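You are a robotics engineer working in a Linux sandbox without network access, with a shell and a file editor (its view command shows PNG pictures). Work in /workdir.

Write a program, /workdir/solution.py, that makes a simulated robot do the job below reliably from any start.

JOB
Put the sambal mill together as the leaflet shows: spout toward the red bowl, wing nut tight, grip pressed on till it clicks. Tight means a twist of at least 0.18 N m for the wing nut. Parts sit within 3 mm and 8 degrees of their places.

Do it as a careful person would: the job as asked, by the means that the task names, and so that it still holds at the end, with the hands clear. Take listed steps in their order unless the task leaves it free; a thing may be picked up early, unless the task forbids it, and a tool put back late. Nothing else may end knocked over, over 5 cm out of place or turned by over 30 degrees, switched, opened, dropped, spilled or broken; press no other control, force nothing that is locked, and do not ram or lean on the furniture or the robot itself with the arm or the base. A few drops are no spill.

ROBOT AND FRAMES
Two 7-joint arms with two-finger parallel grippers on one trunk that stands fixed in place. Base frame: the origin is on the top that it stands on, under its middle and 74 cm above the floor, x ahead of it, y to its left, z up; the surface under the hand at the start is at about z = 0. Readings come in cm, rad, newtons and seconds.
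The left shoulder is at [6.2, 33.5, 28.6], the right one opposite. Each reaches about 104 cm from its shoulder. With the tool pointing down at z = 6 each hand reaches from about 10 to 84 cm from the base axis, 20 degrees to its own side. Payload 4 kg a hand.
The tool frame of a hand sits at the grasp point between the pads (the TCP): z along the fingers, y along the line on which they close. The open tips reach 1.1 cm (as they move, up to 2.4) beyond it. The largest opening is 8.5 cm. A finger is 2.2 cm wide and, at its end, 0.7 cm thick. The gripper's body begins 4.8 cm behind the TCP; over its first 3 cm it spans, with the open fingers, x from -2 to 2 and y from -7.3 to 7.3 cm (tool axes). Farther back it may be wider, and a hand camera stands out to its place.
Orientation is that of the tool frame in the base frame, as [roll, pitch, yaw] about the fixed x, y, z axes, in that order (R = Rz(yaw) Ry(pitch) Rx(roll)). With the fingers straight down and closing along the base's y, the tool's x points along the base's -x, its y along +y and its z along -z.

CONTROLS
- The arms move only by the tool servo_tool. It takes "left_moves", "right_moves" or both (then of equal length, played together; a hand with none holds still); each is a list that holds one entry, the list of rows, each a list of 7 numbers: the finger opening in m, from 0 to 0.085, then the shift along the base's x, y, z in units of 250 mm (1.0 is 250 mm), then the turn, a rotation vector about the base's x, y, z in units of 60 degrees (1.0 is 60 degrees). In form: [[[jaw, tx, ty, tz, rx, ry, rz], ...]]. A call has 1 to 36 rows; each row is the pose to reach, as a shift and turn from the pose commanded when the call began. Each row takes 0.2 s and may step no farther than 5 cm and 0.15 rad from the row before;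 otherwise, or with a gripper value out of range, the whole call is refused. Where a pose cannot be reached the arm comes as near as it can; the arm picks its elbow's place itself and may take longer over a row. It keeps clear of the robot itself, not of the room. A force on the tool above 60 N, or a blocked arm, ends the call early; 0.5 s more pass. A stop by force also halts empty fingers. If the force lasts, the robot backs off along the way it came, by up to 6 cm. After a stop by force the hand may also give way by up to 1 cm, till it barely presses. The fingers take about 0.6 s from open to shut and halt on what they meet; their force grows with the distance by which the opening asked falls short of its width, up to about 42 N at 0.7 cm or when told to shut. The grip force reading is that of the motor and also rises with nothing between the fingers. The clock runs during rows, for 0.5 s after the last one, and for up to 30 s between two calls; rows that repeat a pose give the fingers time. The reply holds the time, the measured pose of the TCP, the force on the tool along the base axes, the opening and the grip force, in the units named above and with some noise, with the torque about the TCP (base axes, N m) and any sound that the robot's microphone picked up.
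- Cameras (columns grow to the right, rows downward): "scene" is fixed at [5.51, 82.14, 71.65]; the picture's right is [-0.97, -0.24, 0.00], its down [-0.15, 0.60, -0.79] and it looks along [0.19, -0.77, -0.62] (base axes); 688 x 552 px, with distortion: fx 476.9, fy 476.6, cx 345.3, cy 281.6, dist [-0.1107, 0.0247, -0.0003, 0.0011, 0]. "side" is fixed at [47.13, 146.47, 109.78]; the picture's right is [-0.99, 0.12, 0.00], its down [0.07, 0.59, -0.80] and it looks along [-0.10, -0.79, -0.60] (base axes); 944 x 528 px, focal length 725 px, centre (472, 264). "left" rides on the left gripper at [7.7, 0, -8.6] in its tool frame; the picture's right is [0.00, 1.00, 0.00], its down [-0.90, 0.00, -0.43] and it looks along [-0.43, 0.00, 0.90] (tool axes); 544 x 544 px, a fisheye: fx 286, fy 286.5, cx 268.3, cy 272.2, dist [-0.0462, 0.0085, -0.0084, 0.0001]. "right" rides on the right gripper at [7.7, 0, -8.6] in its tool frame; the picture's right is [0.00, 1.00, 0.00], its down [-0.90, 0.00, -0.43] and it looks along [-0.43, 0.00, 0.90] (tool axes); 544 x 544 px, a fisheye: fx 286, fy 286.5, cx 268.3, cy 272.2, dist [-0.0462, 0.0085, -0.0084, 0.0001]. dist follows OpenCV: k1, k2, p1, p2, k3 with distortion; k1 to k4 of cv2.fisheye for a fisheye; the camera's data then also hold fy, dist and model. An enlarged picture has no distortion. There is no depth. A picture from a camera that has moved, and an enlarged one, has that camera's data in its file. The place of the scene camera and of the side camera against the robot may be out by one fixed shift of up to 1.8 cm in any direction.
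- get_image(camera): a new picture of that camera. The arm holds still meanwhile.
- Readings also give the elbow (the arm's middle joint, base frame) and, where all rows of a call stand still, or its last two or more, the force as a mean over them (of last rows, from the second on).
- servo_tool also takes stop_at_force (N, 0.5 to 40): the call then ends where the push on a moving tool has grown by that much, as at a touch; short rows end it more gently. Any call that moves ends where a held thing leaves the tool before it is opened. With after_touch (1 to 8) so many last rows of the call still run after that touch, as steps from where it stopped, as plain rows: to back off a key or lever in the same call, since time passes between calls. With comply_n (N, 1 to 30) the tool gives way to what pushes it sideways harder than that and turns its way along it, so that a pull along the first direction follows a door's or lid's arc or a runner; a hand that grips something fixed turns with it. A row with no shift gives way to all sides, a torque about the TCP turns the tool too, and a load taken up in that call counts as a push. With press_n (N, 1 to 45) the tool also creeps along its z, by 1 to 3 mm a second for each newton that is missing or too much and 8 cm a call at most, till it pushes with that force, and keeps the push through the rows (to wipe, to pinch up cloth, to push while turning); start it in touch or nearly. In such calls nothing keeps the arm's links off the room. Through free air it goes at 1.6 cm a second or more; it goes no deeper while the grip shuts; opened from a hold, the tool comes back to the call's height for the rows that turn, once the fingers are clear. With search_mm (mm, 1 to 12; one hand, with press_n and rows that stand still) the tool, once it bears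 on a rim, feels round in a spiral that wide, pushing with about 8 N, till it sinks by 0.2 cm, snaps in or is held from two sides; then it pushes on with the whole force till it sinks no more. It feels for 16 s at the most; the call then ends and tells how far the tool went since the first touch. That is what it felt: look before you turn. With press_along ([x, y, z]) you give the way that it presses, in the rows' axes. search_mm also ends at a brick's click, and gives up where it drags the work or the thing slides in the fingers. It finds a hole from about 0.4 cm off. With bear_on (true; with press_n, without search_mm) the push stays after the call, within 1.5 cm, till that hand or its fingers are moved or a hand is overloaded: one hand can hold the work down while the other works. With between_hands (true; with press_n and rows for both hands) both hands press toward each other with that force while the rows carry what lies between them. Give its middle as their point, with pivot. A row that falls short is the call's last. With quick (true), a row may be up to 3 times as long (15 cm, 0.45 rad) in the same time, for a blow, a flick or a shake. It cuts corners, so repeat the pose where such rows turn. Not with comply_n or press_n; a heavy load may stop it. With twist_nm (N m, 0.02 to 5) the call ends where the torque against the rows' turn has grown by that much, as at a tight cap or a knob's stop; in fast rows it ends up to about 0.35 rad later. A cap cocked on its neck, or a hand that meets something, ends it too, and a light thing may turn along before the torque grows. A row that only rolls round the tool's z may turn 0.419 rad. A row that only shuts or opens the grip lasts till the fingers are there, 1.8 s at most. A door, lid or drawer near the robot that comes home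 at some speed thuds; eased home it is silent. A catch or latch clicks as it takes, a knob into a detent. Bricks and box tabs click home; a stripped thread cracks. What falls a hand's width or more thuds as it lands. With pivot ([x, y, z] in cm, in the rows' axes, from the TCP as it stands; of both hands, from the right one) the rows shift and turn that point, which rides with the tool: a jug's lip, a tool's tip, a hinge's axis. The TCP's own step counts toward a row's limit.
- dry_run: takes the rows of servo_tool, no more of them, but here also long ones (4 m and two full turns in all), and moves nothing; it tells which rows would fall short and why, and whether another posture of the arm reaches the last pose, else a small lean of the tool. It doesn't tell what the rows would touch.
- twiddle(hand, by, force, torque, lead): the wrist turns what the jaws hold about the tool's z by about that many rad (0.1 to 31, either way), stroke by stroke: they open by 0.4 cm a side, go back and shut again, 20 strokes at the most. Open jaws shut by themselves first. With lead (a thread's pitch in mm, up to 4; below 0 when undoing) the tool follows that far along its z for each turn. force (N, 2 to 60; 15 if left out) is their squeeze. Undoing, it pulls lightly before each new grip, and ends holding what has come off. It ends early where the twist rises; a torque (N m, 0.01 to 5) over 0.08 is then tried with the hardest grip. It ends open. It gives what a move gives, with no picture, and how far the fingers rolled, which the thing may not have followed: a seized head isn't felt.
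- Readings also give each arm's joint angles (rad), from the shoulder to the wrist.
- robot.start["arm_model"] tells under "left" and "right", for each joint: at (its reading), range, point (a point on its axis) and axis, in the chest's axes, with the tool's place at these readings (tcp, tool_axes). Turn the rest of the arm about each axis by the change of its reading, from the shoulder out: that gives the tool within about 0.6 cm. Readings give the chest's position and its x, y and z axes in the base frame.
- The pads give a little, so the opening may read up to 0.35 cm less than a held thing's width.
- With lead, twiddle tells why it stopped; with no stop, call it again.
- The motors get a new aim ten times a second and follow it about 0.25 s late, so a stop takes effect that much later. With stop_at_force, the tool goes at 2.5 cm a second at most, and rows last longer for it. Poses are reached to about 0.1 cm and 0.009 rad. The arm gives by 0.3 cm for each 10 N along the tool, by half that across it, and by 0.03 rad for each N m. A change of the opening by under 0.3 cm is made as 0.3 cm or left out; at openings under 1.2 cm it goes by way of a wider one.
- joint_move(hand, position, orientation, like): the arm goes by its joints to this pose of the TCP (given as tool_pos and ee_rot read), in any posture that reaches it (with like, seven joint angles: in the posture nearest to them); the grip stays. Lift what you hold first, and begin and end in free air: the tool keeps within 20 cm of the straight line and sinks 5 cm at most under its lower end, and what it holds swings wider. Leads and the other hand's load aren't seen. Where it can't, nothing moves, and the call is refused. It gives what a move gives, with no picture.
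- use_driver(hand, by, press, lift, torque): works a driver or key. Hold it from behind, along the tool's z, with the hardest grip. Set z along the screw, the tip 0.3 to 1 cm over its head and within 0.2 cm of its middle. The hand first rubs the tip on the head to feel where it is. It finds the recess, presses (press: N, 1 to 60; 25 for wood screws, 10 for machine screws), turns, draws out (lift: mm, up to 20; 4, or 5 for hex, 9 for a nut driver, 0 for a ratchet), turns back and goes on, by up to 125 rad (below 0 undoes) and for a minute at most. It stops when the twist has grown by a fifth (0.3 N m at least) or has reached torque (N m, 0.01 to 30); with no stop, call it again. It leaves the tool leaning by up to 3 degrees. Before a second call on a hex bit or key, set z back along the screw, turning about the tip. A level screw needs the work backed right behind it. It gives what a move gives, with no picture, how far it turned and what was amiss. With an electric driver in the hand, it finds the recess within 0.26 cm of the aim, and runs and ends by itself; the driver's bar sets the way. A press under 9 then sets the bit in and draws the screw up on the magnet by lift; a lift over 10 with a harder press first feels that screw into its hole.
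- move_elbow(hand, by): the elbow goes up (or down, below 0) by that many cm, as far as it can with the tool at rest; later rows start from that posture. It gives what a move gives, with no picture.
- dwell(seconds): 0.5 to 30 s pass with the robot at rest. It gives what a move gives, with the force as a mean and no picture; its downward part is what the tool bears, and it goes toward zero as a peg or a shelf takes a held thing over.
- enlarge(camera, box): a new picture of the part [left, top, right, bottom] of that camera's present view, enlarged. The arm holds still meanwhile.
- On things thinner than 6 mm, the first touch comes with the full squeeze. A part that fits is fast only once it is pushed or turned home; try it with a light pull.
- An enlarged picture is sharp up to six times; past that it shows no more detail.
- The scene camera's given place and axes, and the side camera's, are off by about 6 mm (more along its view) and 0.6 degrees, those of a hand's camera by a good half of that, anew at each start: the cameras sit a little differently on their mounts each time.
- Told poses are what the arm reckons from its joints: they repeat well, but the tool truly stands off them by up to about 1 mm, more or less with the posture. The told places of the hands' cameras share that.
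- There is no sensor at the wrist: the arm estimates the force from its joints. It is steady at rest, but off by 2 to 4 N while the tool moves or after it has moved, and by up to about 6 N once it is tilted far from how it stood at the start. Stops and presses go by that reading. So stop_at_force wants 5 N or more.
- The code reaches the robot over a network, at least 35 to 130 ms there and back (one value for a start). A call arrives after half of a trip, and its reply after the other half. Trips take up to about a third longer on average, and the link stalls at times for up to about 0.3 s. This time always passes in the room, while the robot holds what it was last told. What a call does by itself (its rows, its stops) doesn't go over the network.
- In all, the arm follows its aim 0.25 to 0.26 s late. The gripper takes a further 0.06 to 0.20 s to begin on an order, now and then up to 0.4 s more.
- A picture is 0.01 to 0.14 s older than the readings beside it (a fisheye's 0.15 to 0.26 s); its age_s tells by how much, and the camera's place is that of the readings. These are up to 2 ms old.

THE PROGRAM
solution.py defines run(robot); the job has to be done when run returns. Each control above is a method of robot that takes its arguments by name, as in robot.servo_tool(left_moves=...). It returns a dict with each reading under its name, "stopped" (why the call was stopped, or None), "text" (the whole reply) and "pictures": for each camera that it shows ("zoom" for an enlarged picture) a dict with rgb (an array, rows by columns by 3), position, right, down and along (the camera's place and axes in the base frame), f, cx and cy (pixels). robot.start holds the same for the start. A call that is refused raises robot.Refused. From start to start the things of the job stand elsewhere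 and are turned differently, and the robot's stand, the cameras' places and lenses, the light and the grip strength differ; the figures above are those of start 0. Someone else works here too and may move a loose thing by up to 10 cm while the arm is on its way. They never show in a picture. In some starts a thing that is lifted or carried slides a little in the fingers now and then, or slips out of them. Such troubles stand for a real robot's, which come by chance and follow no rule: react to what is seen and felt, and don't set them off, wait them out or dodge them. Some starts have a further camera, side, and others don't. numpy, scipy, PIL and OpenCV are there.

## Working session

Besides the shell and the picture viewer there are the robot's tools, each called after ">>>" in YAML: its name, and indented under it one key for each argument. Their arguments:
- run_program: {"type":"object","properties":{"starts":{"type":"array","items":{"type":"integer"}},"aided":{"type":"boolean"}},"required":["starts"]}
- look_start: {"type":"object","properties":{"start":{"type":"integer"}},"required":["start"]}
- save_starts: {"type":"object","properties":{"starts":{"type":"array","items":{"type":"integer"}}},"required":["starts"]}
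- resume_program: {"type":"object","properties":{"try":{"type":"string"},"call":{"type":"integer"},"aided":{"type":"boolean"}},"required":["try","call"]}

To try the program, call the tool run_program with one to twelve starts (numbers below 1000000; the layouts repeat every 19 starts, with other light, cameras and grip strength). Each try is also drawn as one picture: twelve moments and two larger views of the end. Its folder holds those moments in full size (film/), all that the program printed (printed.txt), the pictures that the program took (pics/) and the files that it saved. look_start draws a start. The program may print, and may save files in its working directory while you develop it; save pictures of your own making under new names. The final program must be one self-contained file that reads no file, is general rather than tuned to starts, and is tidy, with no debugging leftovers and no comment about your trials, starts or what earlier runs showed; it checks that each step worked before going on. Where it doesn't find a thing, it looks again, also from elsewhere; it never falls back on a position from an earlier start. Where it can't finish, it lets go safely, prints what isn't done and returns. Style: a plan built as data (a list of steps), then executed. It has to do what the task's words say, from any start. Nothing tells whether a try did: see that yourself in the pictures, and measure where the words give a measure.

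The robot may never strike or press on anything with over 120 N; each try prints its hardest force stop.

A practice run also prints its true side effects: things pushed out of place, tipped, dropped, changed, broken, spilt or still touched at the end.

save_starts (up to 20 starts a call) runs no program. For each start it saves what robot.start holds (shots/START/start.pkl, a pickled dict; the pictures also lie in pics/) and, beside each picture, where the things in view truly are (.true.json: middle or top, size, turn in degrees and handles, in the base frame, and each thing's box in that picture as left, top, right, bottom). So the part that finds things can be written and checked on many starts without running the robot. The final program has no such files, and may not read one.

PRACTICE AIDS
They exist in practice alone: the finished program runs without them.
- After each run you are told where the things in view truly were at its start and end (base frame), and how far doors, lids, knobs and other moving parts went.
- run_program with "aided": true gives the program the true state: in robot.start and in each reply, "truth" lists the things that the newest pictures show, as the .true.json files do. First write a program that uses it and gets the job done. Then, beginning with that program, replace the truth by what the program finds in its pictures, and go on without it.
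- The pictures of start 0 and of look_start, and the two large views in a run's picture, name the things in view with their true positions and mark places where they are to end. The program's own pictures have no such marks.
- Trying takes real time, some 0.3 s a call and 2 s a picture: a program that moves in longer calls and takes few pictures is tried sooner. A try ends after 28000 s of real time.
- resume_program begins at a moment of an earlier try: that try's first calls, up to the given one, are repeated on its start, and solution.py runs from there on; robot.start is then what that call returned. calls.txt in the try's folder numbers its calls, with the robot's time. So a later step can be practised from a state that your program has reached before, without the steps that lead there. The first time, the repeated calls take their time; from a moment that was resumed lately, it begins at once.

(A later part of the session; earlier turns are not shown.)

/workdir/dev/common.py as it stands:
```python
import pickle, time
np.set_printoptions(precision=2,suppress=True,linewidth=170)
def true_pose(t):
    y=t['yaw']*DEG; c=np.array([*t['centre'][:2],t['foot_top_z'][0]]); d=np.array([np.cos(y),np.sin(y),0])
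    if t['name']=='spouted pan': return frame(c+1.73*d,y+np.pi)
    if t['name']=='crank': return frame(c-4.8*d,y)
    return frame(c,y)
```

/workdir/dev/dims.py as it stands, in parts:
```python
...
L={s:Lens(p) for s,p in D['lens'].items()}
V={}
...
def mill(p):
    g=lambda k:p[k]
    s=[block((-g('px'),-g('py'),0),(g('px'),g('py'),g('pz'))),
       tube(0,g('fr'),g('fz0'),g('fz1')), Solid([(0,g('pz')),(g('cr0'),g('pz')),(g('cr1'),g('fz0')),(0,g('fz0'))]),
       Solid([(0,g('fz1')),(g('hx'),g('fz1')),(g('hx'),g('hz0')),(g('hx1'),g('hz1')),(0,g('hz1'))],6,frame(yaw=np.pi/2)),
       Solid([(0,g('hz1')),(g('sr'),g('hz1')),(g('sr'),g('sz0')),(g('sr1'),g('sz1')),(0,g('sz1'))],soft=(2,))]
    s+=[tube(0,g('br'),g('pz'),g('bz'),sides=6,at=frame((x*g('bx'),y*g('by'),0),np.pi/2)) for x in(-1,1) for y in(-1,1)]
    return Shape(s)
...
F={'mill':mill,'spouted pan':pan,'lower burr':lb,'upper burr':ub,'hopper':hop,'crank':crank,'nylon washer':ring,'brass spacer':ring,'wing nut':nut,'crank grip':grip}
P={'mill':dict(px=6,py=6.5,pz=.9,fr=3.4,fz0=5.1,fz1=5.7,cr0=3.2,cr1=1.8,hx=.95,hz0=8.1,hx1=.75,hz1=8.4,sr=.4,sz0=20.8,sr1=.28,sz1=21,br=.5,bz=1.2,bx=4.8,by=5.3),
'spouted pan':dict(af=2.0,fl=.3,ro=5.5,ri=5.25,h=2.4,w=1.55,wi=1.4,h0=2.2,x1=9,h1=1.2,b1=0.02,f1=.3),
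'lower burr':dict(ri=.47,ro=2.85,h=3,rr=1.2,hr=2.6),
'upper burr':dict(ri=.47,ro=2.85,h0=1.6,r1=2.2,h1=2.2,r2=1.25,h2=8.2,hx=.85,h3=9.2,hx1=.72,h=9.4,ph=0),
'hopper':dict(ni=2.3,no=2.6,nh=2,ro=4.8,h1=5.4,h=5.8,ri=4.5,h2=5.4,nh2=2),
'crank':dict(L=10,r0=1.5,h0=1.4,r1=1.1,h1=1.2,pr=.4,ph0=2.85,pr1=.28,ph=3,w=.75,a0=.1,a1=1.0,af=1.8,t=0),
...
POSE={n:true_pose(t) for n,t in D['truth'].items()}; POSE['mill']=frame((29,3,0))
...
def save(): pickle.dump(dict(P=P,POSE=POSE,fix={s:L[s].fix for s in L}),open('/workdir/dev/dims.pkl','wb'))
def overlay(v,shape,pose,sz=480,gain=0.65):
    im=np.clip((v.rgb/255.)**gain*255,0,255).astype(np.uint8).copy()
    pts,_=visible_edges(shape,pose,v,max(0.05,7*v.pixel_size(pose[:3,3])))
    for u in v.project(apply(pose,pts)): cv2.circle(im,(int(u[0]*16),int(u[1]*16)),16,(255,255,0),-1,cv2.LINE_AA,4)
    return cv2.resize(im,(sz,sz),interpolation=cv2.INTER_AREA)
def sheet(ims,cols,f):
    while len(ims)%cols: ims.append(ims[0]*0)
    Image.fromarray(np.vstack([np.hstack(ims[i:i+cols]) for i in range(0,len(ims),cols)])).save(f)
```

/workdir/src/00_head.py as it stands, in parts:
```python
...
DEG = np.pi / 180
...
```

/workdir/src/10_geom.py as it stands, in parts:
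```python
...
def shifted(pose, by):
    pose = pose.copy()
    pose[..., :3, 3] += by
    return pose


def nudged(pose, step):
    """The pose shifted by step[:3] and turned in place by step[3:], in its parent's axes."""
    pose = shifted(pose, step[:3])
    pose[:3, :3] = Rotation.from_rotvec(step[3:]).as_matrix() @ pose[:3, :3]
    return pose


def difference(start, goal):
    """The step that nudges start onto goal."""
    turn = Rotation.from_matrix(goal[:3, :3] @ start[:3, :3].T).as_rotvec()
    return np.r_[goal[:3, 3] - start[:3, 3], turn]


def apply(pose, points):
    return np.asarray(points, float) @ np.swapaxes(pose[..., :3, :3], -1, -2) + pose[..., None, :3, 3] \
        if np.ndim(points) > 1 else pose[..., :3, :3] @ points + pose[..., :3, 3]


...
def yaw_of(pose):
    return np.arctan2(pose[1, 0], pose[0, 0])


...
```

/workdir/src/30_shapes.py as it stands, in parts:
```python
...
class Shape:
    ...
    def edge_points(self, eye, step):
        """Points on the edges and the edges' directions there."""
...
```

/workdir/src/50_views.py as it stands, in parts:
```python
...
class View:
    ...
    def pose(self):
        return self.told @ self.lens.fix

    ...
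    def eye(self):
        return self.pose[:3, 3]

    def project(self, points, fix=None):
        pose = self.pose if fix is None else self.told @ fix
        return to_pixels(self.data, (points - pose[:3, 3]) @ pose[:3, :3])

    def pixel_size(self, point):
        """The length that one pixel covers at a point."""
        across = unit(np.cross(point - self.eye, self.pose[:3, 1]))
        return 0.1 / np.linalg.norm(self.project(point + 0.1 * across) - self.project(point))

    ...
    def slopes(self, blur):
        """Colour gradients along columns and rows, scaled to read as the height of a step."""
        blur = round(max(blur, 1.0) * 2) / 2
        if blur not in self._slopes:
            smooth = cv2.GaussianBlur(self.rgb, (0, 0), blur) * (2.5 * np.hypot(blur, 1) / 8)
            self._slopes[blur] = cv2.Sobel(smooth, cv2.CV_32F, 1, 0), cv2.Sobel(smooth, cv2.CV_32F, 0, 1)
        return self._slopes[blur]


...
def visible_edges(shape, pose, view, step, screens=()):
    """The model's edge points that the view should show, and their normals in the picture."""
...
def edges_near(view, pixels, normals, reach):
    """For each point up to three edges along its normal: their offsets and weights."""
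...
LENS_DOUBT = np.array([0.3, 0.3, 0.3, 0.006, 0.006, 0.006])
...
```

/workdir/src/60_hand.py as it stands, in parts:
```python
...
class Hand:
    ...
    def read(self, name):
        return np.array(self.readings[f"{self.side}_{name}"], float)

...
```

View /workdir/pics/a.png

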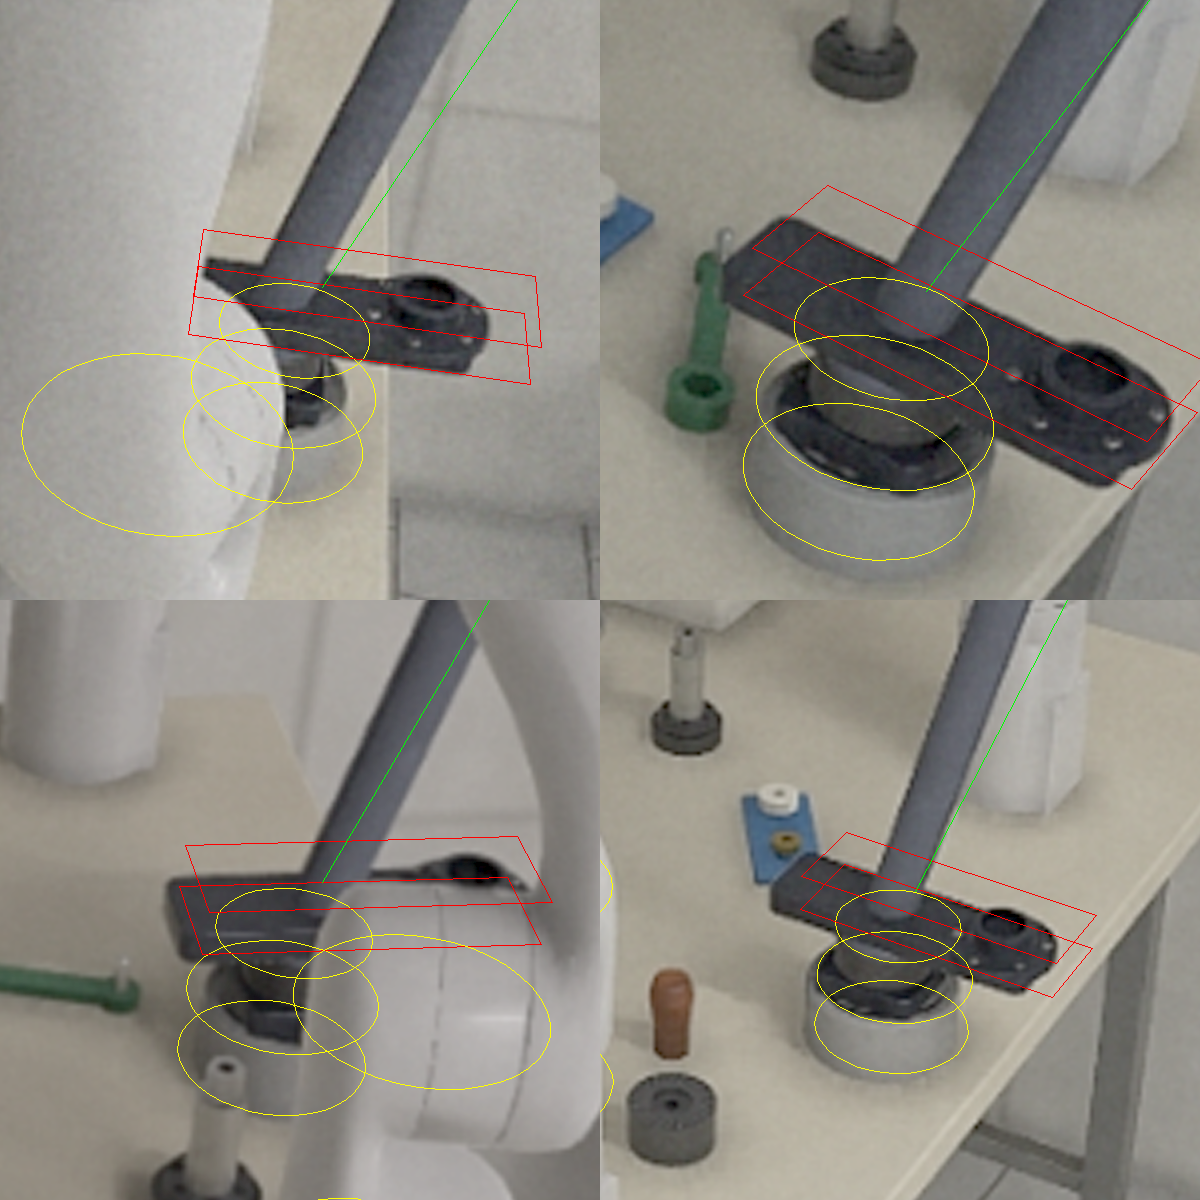

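```bash
cd /workdir; sed -i 's/ \* (2.5 \* np.hypot(blur, 1) \/ 8)/ * float(2.5 * np.hypot(blur, 1) \/ 8)/' src/50_views.py
cat >> dev/dims.py <<'EOF'
from scipy.spatial import cKDTree
def fitdims(name,items,free,lens=False,widths=(0.25,0.2,0.12,0.08,0.04,0.02,0,0),posed=(1,1,0,0,0,.2),pv=0.05,verbose=True,pd=0.3):
    """items: (side,view[,pose]); params + pose + (lens) + per-view shift"""
    p=P[name]; nv=len(items); sh=np.zeros((nv,3)); K=len(free); n=K+6+12+3*nv
    for w in widths:
        A=[];O=[];W=[];S=[]; shape=F[name](p); pert=[F[name]({**p,k:p[k]+0.002}) for k in free]
        for i,it in enumerate(items):
            s,v=it[:2]; pose=shifted(it[2] if len(it)>2 else POSE[name],sh[i]); size=v.pixel_size(pose[:3,3]+(0,0,1)); step=max(0.05,5*size)
            pts,nr=visible_edges(shape,pose,v,step)
            if len(pts)<5: continue
            px=v.project(apply(pose,pts)); sp=max(w/size/2,1.0); o,we=edges_near(v,px,nr,int(2*sp)+2)
            J=np.zeros((len(pts),n)); eye=apply(np.linalg.inv(pose),v.eye)
            for k,ps in enumerate(pert):
                q,dq=ps.edge_points(eye,step); j=cKDTree(q).query(pts)[1]; d=q[j]-pts; d-=dq[j]*np.sum(d*dq[j],1,keepdims=True)
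                d[np.linalg.norm(d,axis=1)>0.006]=0
                J[:,k]=np.sum((v.project(apply(pose,pts+d))-px)*nr,1)/0.002
            for k in range(6):
                e=1e-4*np.eye(6)[k]; g=np.sum((v.project(apply(nudged(pose,e),pts))-px)*nr,1)/1e-4
                J[:,K+k]=g
                if k<3: J[:,K+18+3*i+k]=g
                if lens: J[:,K+6+6*(s=='right')+k]=np.sum((v.project(apply(pose,pts),nudged(v.lens.fix,e))-px)*nr,1)/1e-4
            A.append(J);O.append(o);W.append(we);S.append(np.full((len(pts),1),sp))
        A,O,W,S=map(np.vstack,(A,O,W,S))
        dbt=np.r_[[pd]*K,np.maximum(posed,1e-7),np.tile(LENS_DOUBT*(1 if lens else 1e-6),2),[pv]*(3*nv)]
        x0=np.zeros(n); x0[K+18:]=sh.ravel(); x=np.zeros(n)
        for it in range(8):
            m=O-(A@x)[:,None]; b=W*np.exp(-.5*(m/S)**2); b=b/(b.sum(1,keepdims=True)+.15)/S**2*0.2
            N=A.T@(A*b.sum(1,keepdims=True))+np.diag(dbt**-2); x=np.linalg.solve(N,A.T@(b*O).sum(1)-x0/dbt**2)
        for k,kk in enumerate(free): p[kk]+=x[k]
        POSE[name]=nudged(POSE[name],x[K:K+6]); sh+=x[K+18:].reshape(-1,3)
        if lens:
            for j,s in enumerate(('left','right')): L[s].fix=nudged(L[s].fix,x[K+6+6*j:K+12+6*j])
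    sd=np.sqrt(np.diag(np.linalg.inv(N)))
    if verbose:
        print(name,'support',np.mean(np.any((np.abs(m)<1.8)&(W>.15),1)).round(2),POSE[name][:3,3],round(yaw_of(POSE[name])/DEG,1),'shift rms',sh.std().round(3))
        print('  ',', '.join(f'{k}={p[k]:.3f}'+(f'(±{sd[i]:.2f})' if sd[i]>.02 else '') for i,k in enumerate(free)))
    return sh
EOF
cat > dev/d1.py <<'EOF'
exec(open('/workdir/dev/dims.py').read())
it=V['mill']
fitdims('mill',it,list(P['mill']),lens=True,widths=(.8,.6,.5,.4,.3,.25,.2,.12,.08,.04,0,0,0))
sh=fitdims('mill',it,list(P['mill']),lens=True,widths=(.1,.06,.04,0,0,0))
for s in L: print(difference(np.eye(4),L[s].fix)*(1,1,1,57,57,57))
save()
sheet([overlay(it[i][1],mill(P['mill']),shifted(POSE['mill'],sh[i]),500) for i in (1,3,4,5,13,17)],3,'pics/a.png')
EOF
python3 dev/d1.py
```

```text
mill support 0.72 [28.94  2.94  0.  ] -0.0 shift rms 0.046
   px=5.945, py=6.412, pz=0.819, fr=3.422, fz0=5.400, fz1=5.410, cr0=3.422, cr1=0.993, hx=0.963, hz0=7.831, hx1=0.965, hz1=7.830, sr=0.402, sz0=20.829(±0.30), sr1=0.308, sz1=20.748(±0.04), br=0.484, bz=1.287, bx=4.727, by=5.356
mill support 0.72 [28.94  2.95  0.  ] -0.0 shift rms 0.046
   px=5.930, py=6.400, pz=0.800, fr=3.415, fz0=5.363, fz1=5.381, cr0=3.414, cr1=0.982, hx=0.961, hz0=7.797, hx1=0.963, hz1=7.797, sr=0.401, sz0=20.827(±0.30), sr1=0.307, sz1=20.687(±0.04), br=0.483, bz=1.267, bx=4.717, by=5.345
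[-0.37 -0.18  0.11 -0.18  0.18  0.19]
[-0.11 -0.22 -0.55 -0.13 -0.03  0.37]
```

View /workdir/pics/a.png

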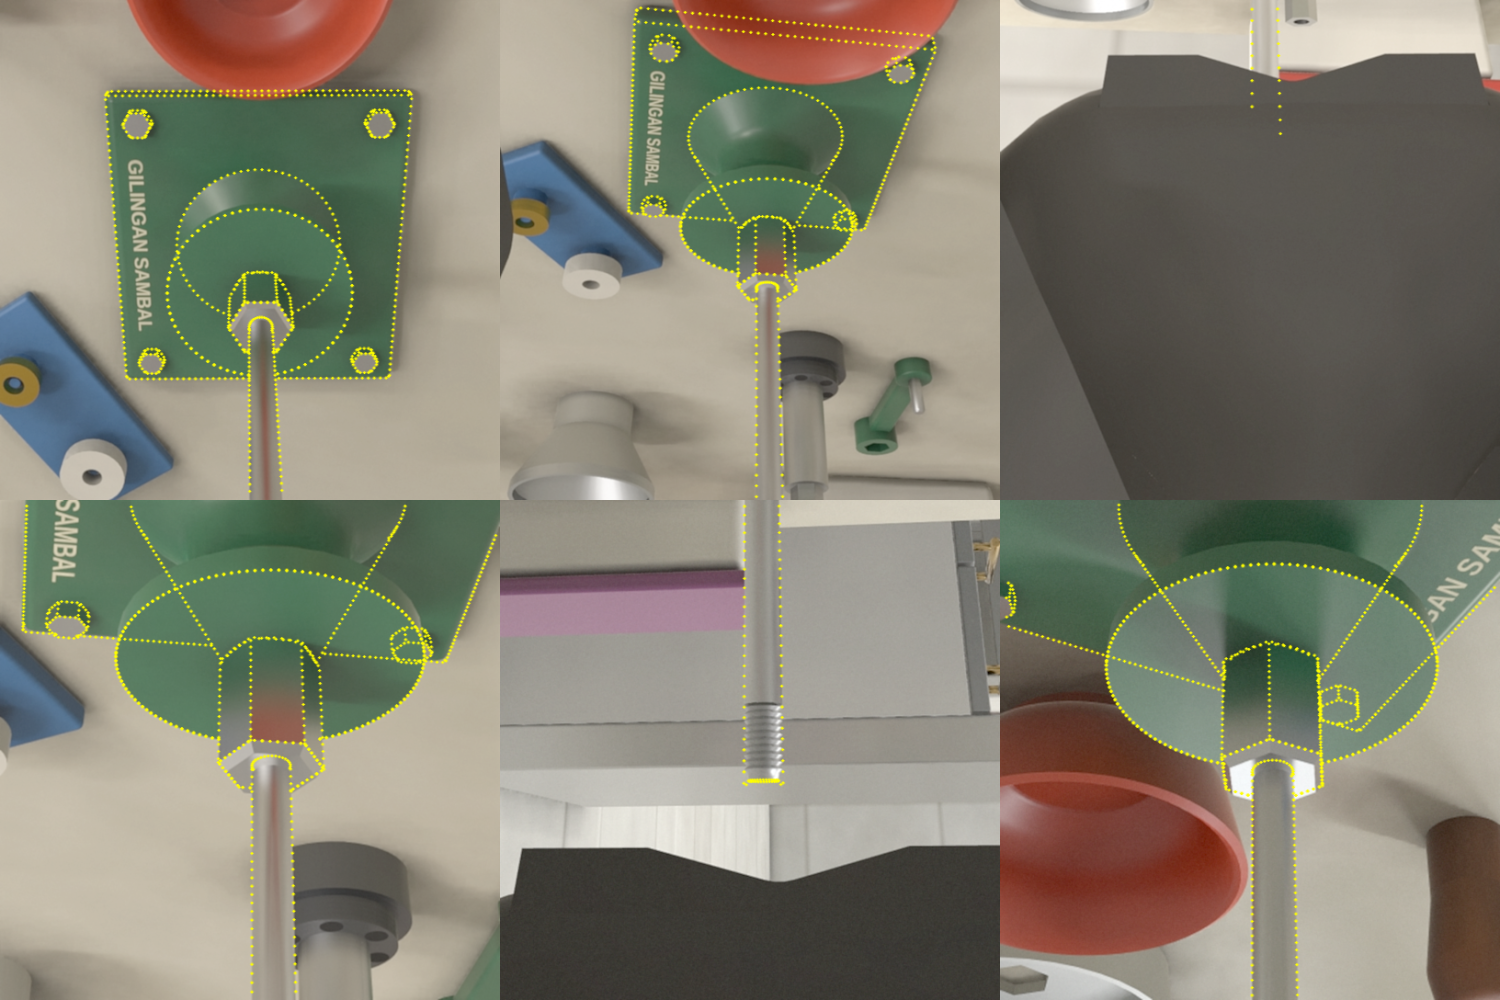

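```bash
cd /workdir; cat > dev/d2.py <<'EOF'
exec(open('/workdir/dev/dims.py').read())
P['mill'].update(fz0=4.8,hz1=8.1,hx1=.75,sz0=20.6,sz1=20.85,sr1=.27,cr1=1.0)
fitdims('mill',V['mill'],list(P['mill']),lens=True,widths=(.06,.04,0,0,0),pd=.05)
ims=[]
for n in list(F)[1:]:
    it=V[n]
    fitdims(n,it,[],widths=(.4,.3,.2,.1),posed=(.3,.3,0,0,0,.1))
    sh=fitdims(n,it,list(P[n]),widths=(.2,.15,.1,.08,.06,.04,0,0,0),posed=(.3,.3,0,0,0,.1 if n in('spouted pan','crank','wing nut') else 0),pd=.08)
    ims+=[overlay(it[i][1],F[n](P[n]),shifted(POSE[n],sh[i]),400) for i in ((0,-1) if n not in('nylon washer','brass spacer') else (-1,))]
save()
sheet(ims,4,'pics/a.png')
EOF
python3 dev/d2.py
```

```text
mill support 0.8 [28.93  2.95  0.  ] -0.0 shift rms 0.046
   px=5.942, py=6.414, pz=0.813, fr=3.424, fz0=4.780, fz1=5.390, cr0=3.423, cr1=0.905(±0.04), hx=0.964, hz0=7.803, hx1=0.828, hz1=8.013, sr=0.403, sz0=20.537(±0.04), sr1=0.239, sz1=20.819(±0.03), br=0.482, bz=1.274, bx=4.729, by=5.357
spouted pan support 0.64 [26.19 27.91 -0.  ] 13.1 shift rms 0.097
   
spouted pan support 0.72 [26.06 27.87  0.  ] 13.3 shift rms 0.065
   af=2.042, fl=0.006, ro=5.602, ri=5.338, h=2.046, w=1.635, wi=1.348, h0=1.946(±0.02), x1=9.343, h1=0.657(±0.02), b1=-0.447(±0.03), f1=-0.002(±0.02)
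lower burr support 0.72 [42.24 17.27 -0.  ] 106.2 shift rms 0.078
   
lower burr support 0.88 [42.25 17.3  -0.  ] 106.2 shift rms 0.072
   ri=0.460, ro=2.814, h=3.011, rr=1.180, hr=2.712
upper burr support 0.46 [ 34.2  -18.81  -0.  ] 163.2 shift rms 0.052
   
upper burr support 0.78 [ 34.21 -18.82  -0.  ] 163.2 shift rms 0.066
   ri=0.457, ro=2.810, h0=1.596, r1=2.262, h1=2.389, r2=1.256, h2=8.240, hx=0.810, h3=9.398, hx1=0.812, h=9.396, ph=-0.020
hopper support 0.58 [ 21.03 -29.39  -0.  ] -156.2 shift rms 0.106
   
hopper support 0.87 [ 20.97 -29.36  -0.  ] -156.2 shift rms 0.054
   ni=2.358, no=2.724, nh=1.986, ro=4.840, h1=5.795, h=5.794, ri=4.526, h2=5.303, nh2=2.105
crank support 0.58 [ 41.65 -29.89  -0.  ] 88.7 shift rms 0.077
   
crank support 0.78 [ 41.65 -29.95  -0.  ] 89.0 shift rms 0.064
   L=10.096, r0=1.548, h0=1.599, r1=1.177, h1=0.979, pr=0.401, ph0=2.834(±0.06), pr1=0.291, ph=3.017, w=0.740, a0=0.080, a1=0.986, af=1.691, t=-0.001
nylon washer support 0.59 [21.37 -7.59  1.6 ] -56.9 shift rms 0.054
   
nylon washer support 0.95 [21.4  -7.62  1.6 ] -56.9 shift rms 0.062
   ri=0.452, ro=1.463, h=0.904
brass spacer support 0.56 [18.37 -2.91  1.6 ] -56.9 shift rms 0.047
   
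brass spacer support 0.91 [18.38 -2.92  1.6 ] -56.9 shift rms 0.056
   ri=0.453, ro=1.107, h=0.598
wing nut support 0.32 [17.88 45.22 -0.  ] -128.4 shift rms 0.093
   
wing nut support 0.6 [17.87 45.22 -0.  ] -128.2 shift rms 0.086
   ri=0.428, r=0.901, h=1.391, w=0.170, z0=0.181(±0.03), x1=1.782, z1=0.945(±0.05), x2=2.086, z2=1.969, x3=1.228, z3=2.101, x4=0.778
crank grip support 0.41 [16.94 13.77 -0.  ] 19.0 shift rms 0.078
   
crank grip support 0.96 [16.93 13.73 -0.  ] 19.0 shift rms 0.081
   r0=1.195, r1=1.196, z1=2.038(±0.05), r2=1.498, z2=4.503(±0.02), r3=1.245, z3=5.609(±0.03), r4=0.955(±0.06), h=5.861(±0.06)
```

View /workdir/pics/a.png

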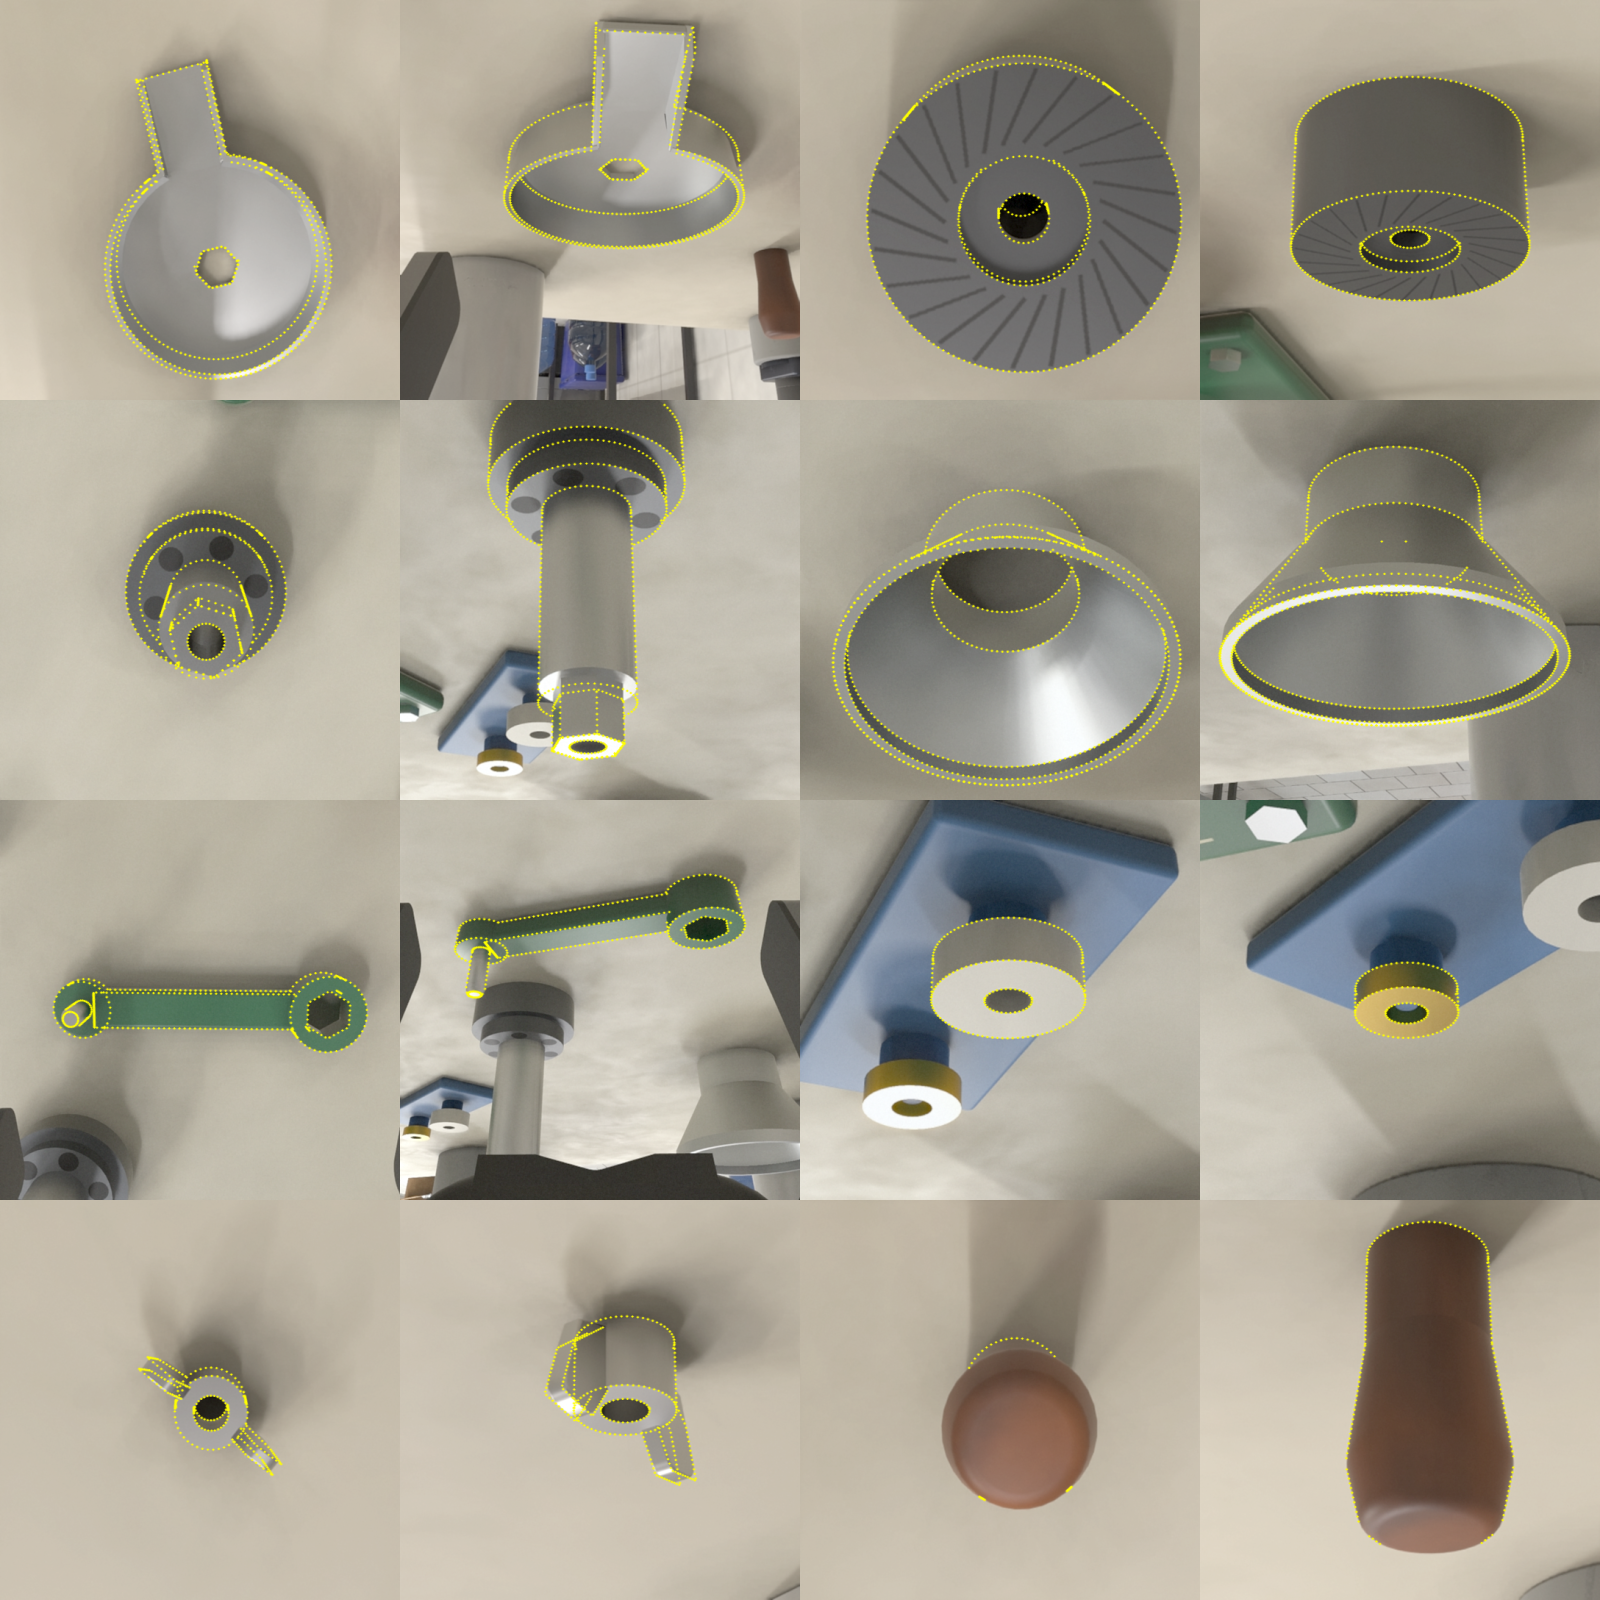

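```bash
cd /workdir; cat > dev/d3.py <<'EOF'
exec(open('/workdir/dev/dims.py').read())
ims=[cv2.resize(v.rgb.astype(np.uint8),(640,640),interpolation=cv2.INTER_CUBIC) for _,v in V['spouted pan'][1:]]
ims+=[cv2.resize(v.rgb.astype(np.uint8)[120:420,120:420],(640,640),interpolation=cv2.INTER_CUBIC) for _,v in V['wing nut'][1:]]
sheet(ims,3,'pics/a.png')
EOF
python3 dev/d3.py
```

```text
(no output)
```

View /workdir/pics/a.png

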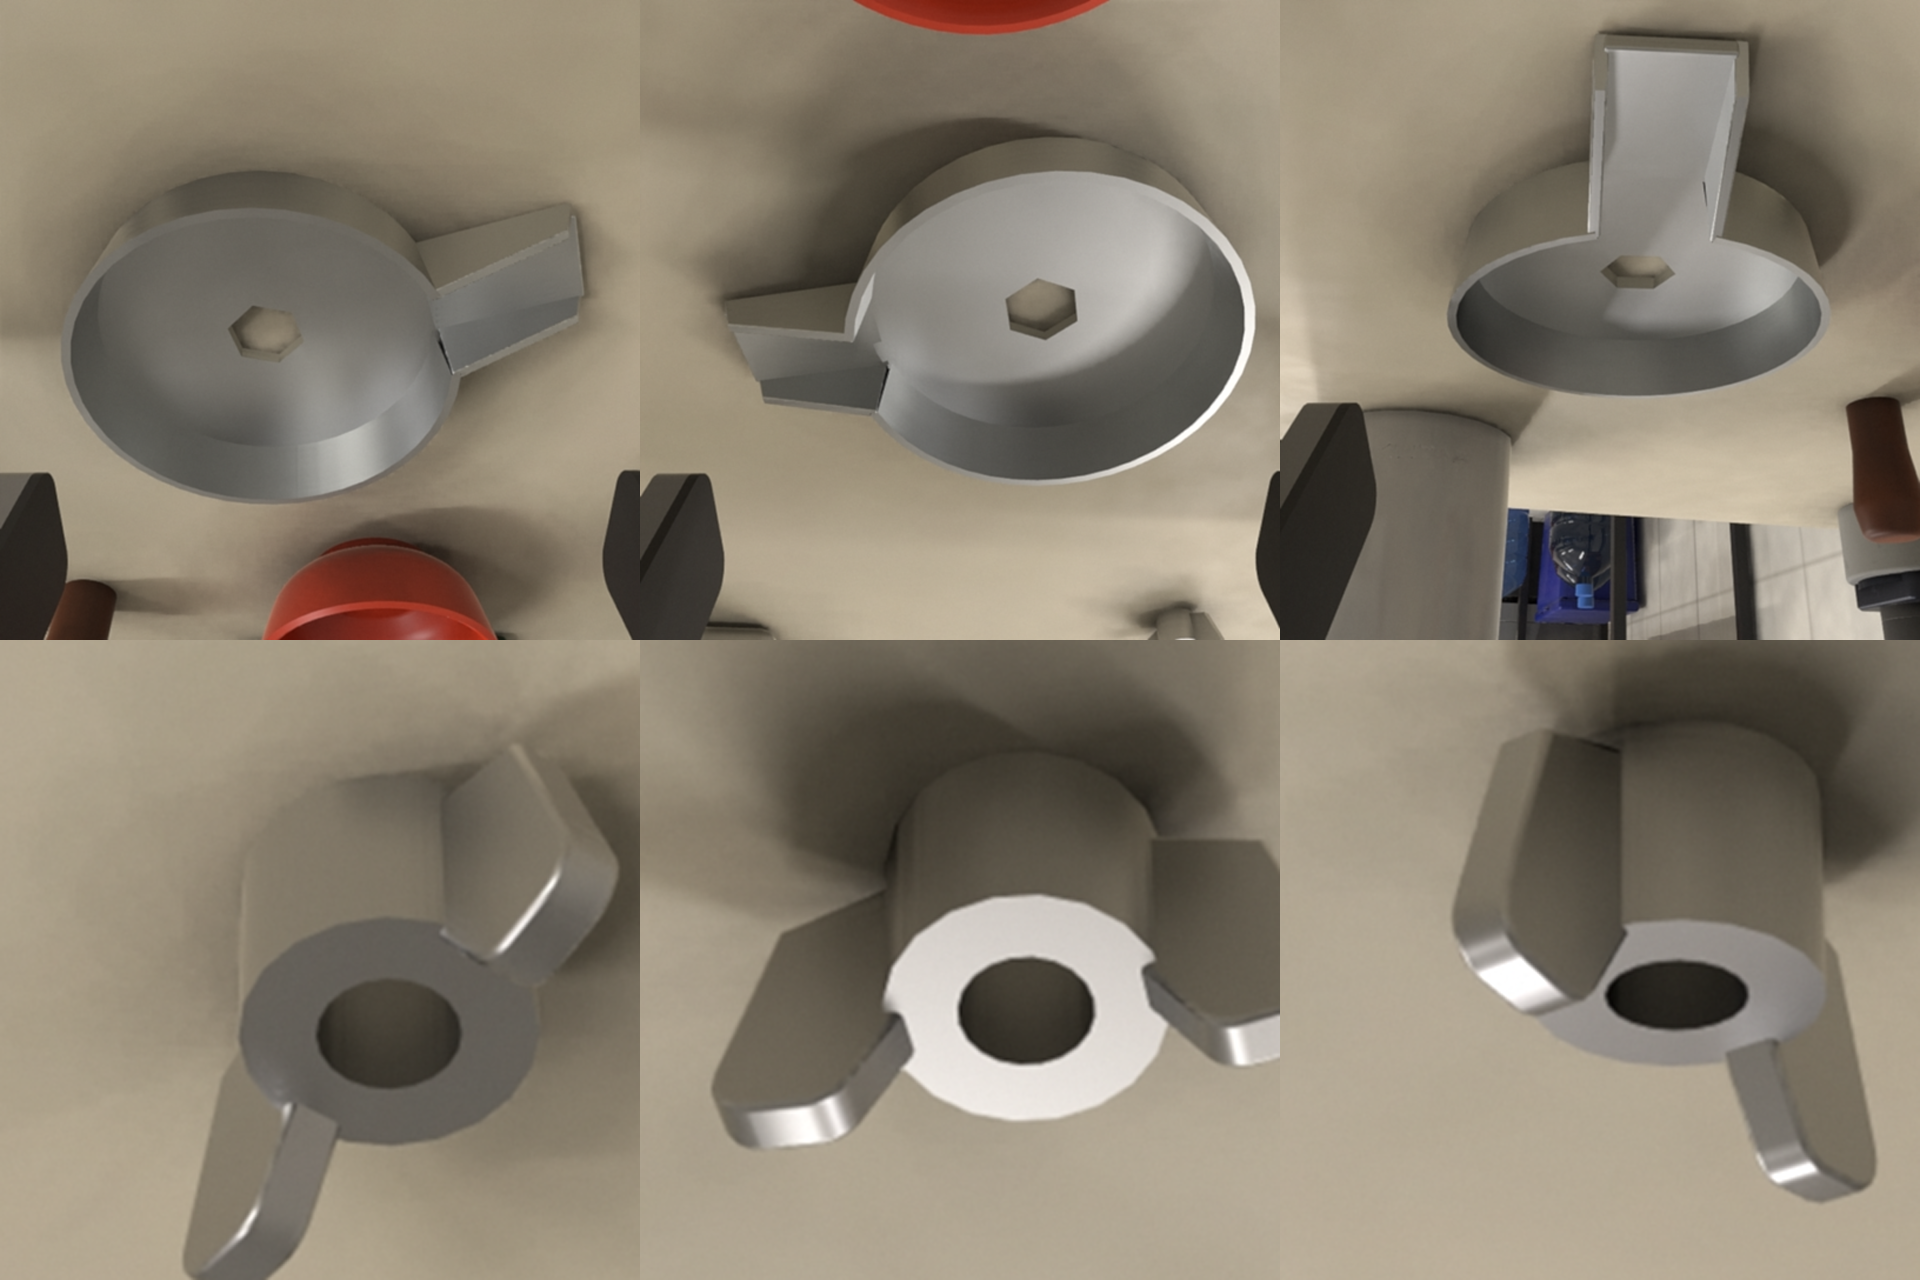

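```bash
cd /workdir; cat > dev/d4.py <<'EOF'
exec(open('/workdir/dev/dims.py').read())
from scipy.optimize import least_squares
def tri(name,obs,f):
    r=least_squares(lambda X:np.concatenate([V[name][i][1].project(apply(POSE[name],X))-f(np.array(u)) for i,u in obs]),[0,0,1.]); return r.x, np.abs(r.fun).max().round(1)
f=lambda u:(u+.5)*544/640-.5
n='spouted pan'
print('tip top +y',tri(n,[(1,(570,231)),(2,(123,402))],f))
print('tip top -y',tri(n,[(1,(579,315)),(2,(89,324))],f))
print('root top +y',tri(n,[(1,(433,289)),(2,(240,412))],f))
print('root top -y',tri(n,[(1,(452,374)),(2,(206,333))],f))
for a in ((319,33),(467,42)): print('tip bottom',tri(n,[(1,(569,203)),(3,a)],f),tri(n,[(2,(86,298)),(3,a)],f))
for a,b in zip([(228,323),(254,305),(292,311),(304,337),(278,362),(239,355)],[(437,322),(404,340),(368,325),(366,294),(399,278),(435,291)]): print('hex',tri(n,[(1,a),(2,b)],f))
n='wing nut'
def onplane(i,u,y):
    u=(np.array(u)+.5)*300/640-.5+120
    return least_squares(lambda X:V[n][i][1].project(apply(POSE[n],np.array([X[0],y,X[1]])))-u,[0,1.]).x
for y in(-.17,.17): print(y,[onplane(2,u,y) for u in [(246,248),(141,294),(73,445),(85,470),(140,467),(200,455),(256,374)]])
EOF
python3 dev/d4.py
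```

```text
tip top +y (array([9.01, 1.55, 0.95]), np.float64(0.3))
tip top -y (array([ 9.01, -1.5 ,  0.78]), np.float64(0.1))
root top +y (array([5.23, 1.59, 1.98]), np.float64(1.5))
root top -y (array([ 5.26, -1.55,  1.99]), np.float64(3.0))
tip bottom (array([ 9.28,  1.56, -0.29]), np.float64(0.8)) (array([ 9.21,  0.86, -1.04]), np.float64(40.0))
tip bottom (array([ 9.03, -1.01, -1.3 ]), np.float64(48.5)) (array([ 9.26, -1.61, -0.27]), np.float64(1.8))
hex (array([-0.96,  0.7 ,  0.05]), np.float64(0.6))
hex (array([0.07, 1.18, 0.15]), np.float64(0.0))
hex (array([1.06, 0.52, 0.01]), np.float64(1.0))
hex (array([ 1.02, -0.6 , -0.07]), np.float64(0.4))
hex (array([-0.01, -1.17,  0.14]), np.float64(0.2))
hex (array([-1.03, -0.52,  0.14]), np.float64(0.8))
-0.17 [array([-0.92, -0.63]), array([-1.65, -0.36]), array([-2.07,  1.03]), array([-1.97,  1.29]), array([-1.6 ,  1.36]), array([-1.2 ,  1.35]), array([-0.84,  0.67])]
0.17 [array([-0.83, -0.19]), array([-1.54,  0.08]), array([-1.94,  1.43]), array([-1.85,  1.69]), array([-1.49,  1.75]), array([-1.1 ,  1.74]), array([-0.74,  1.08])]
```

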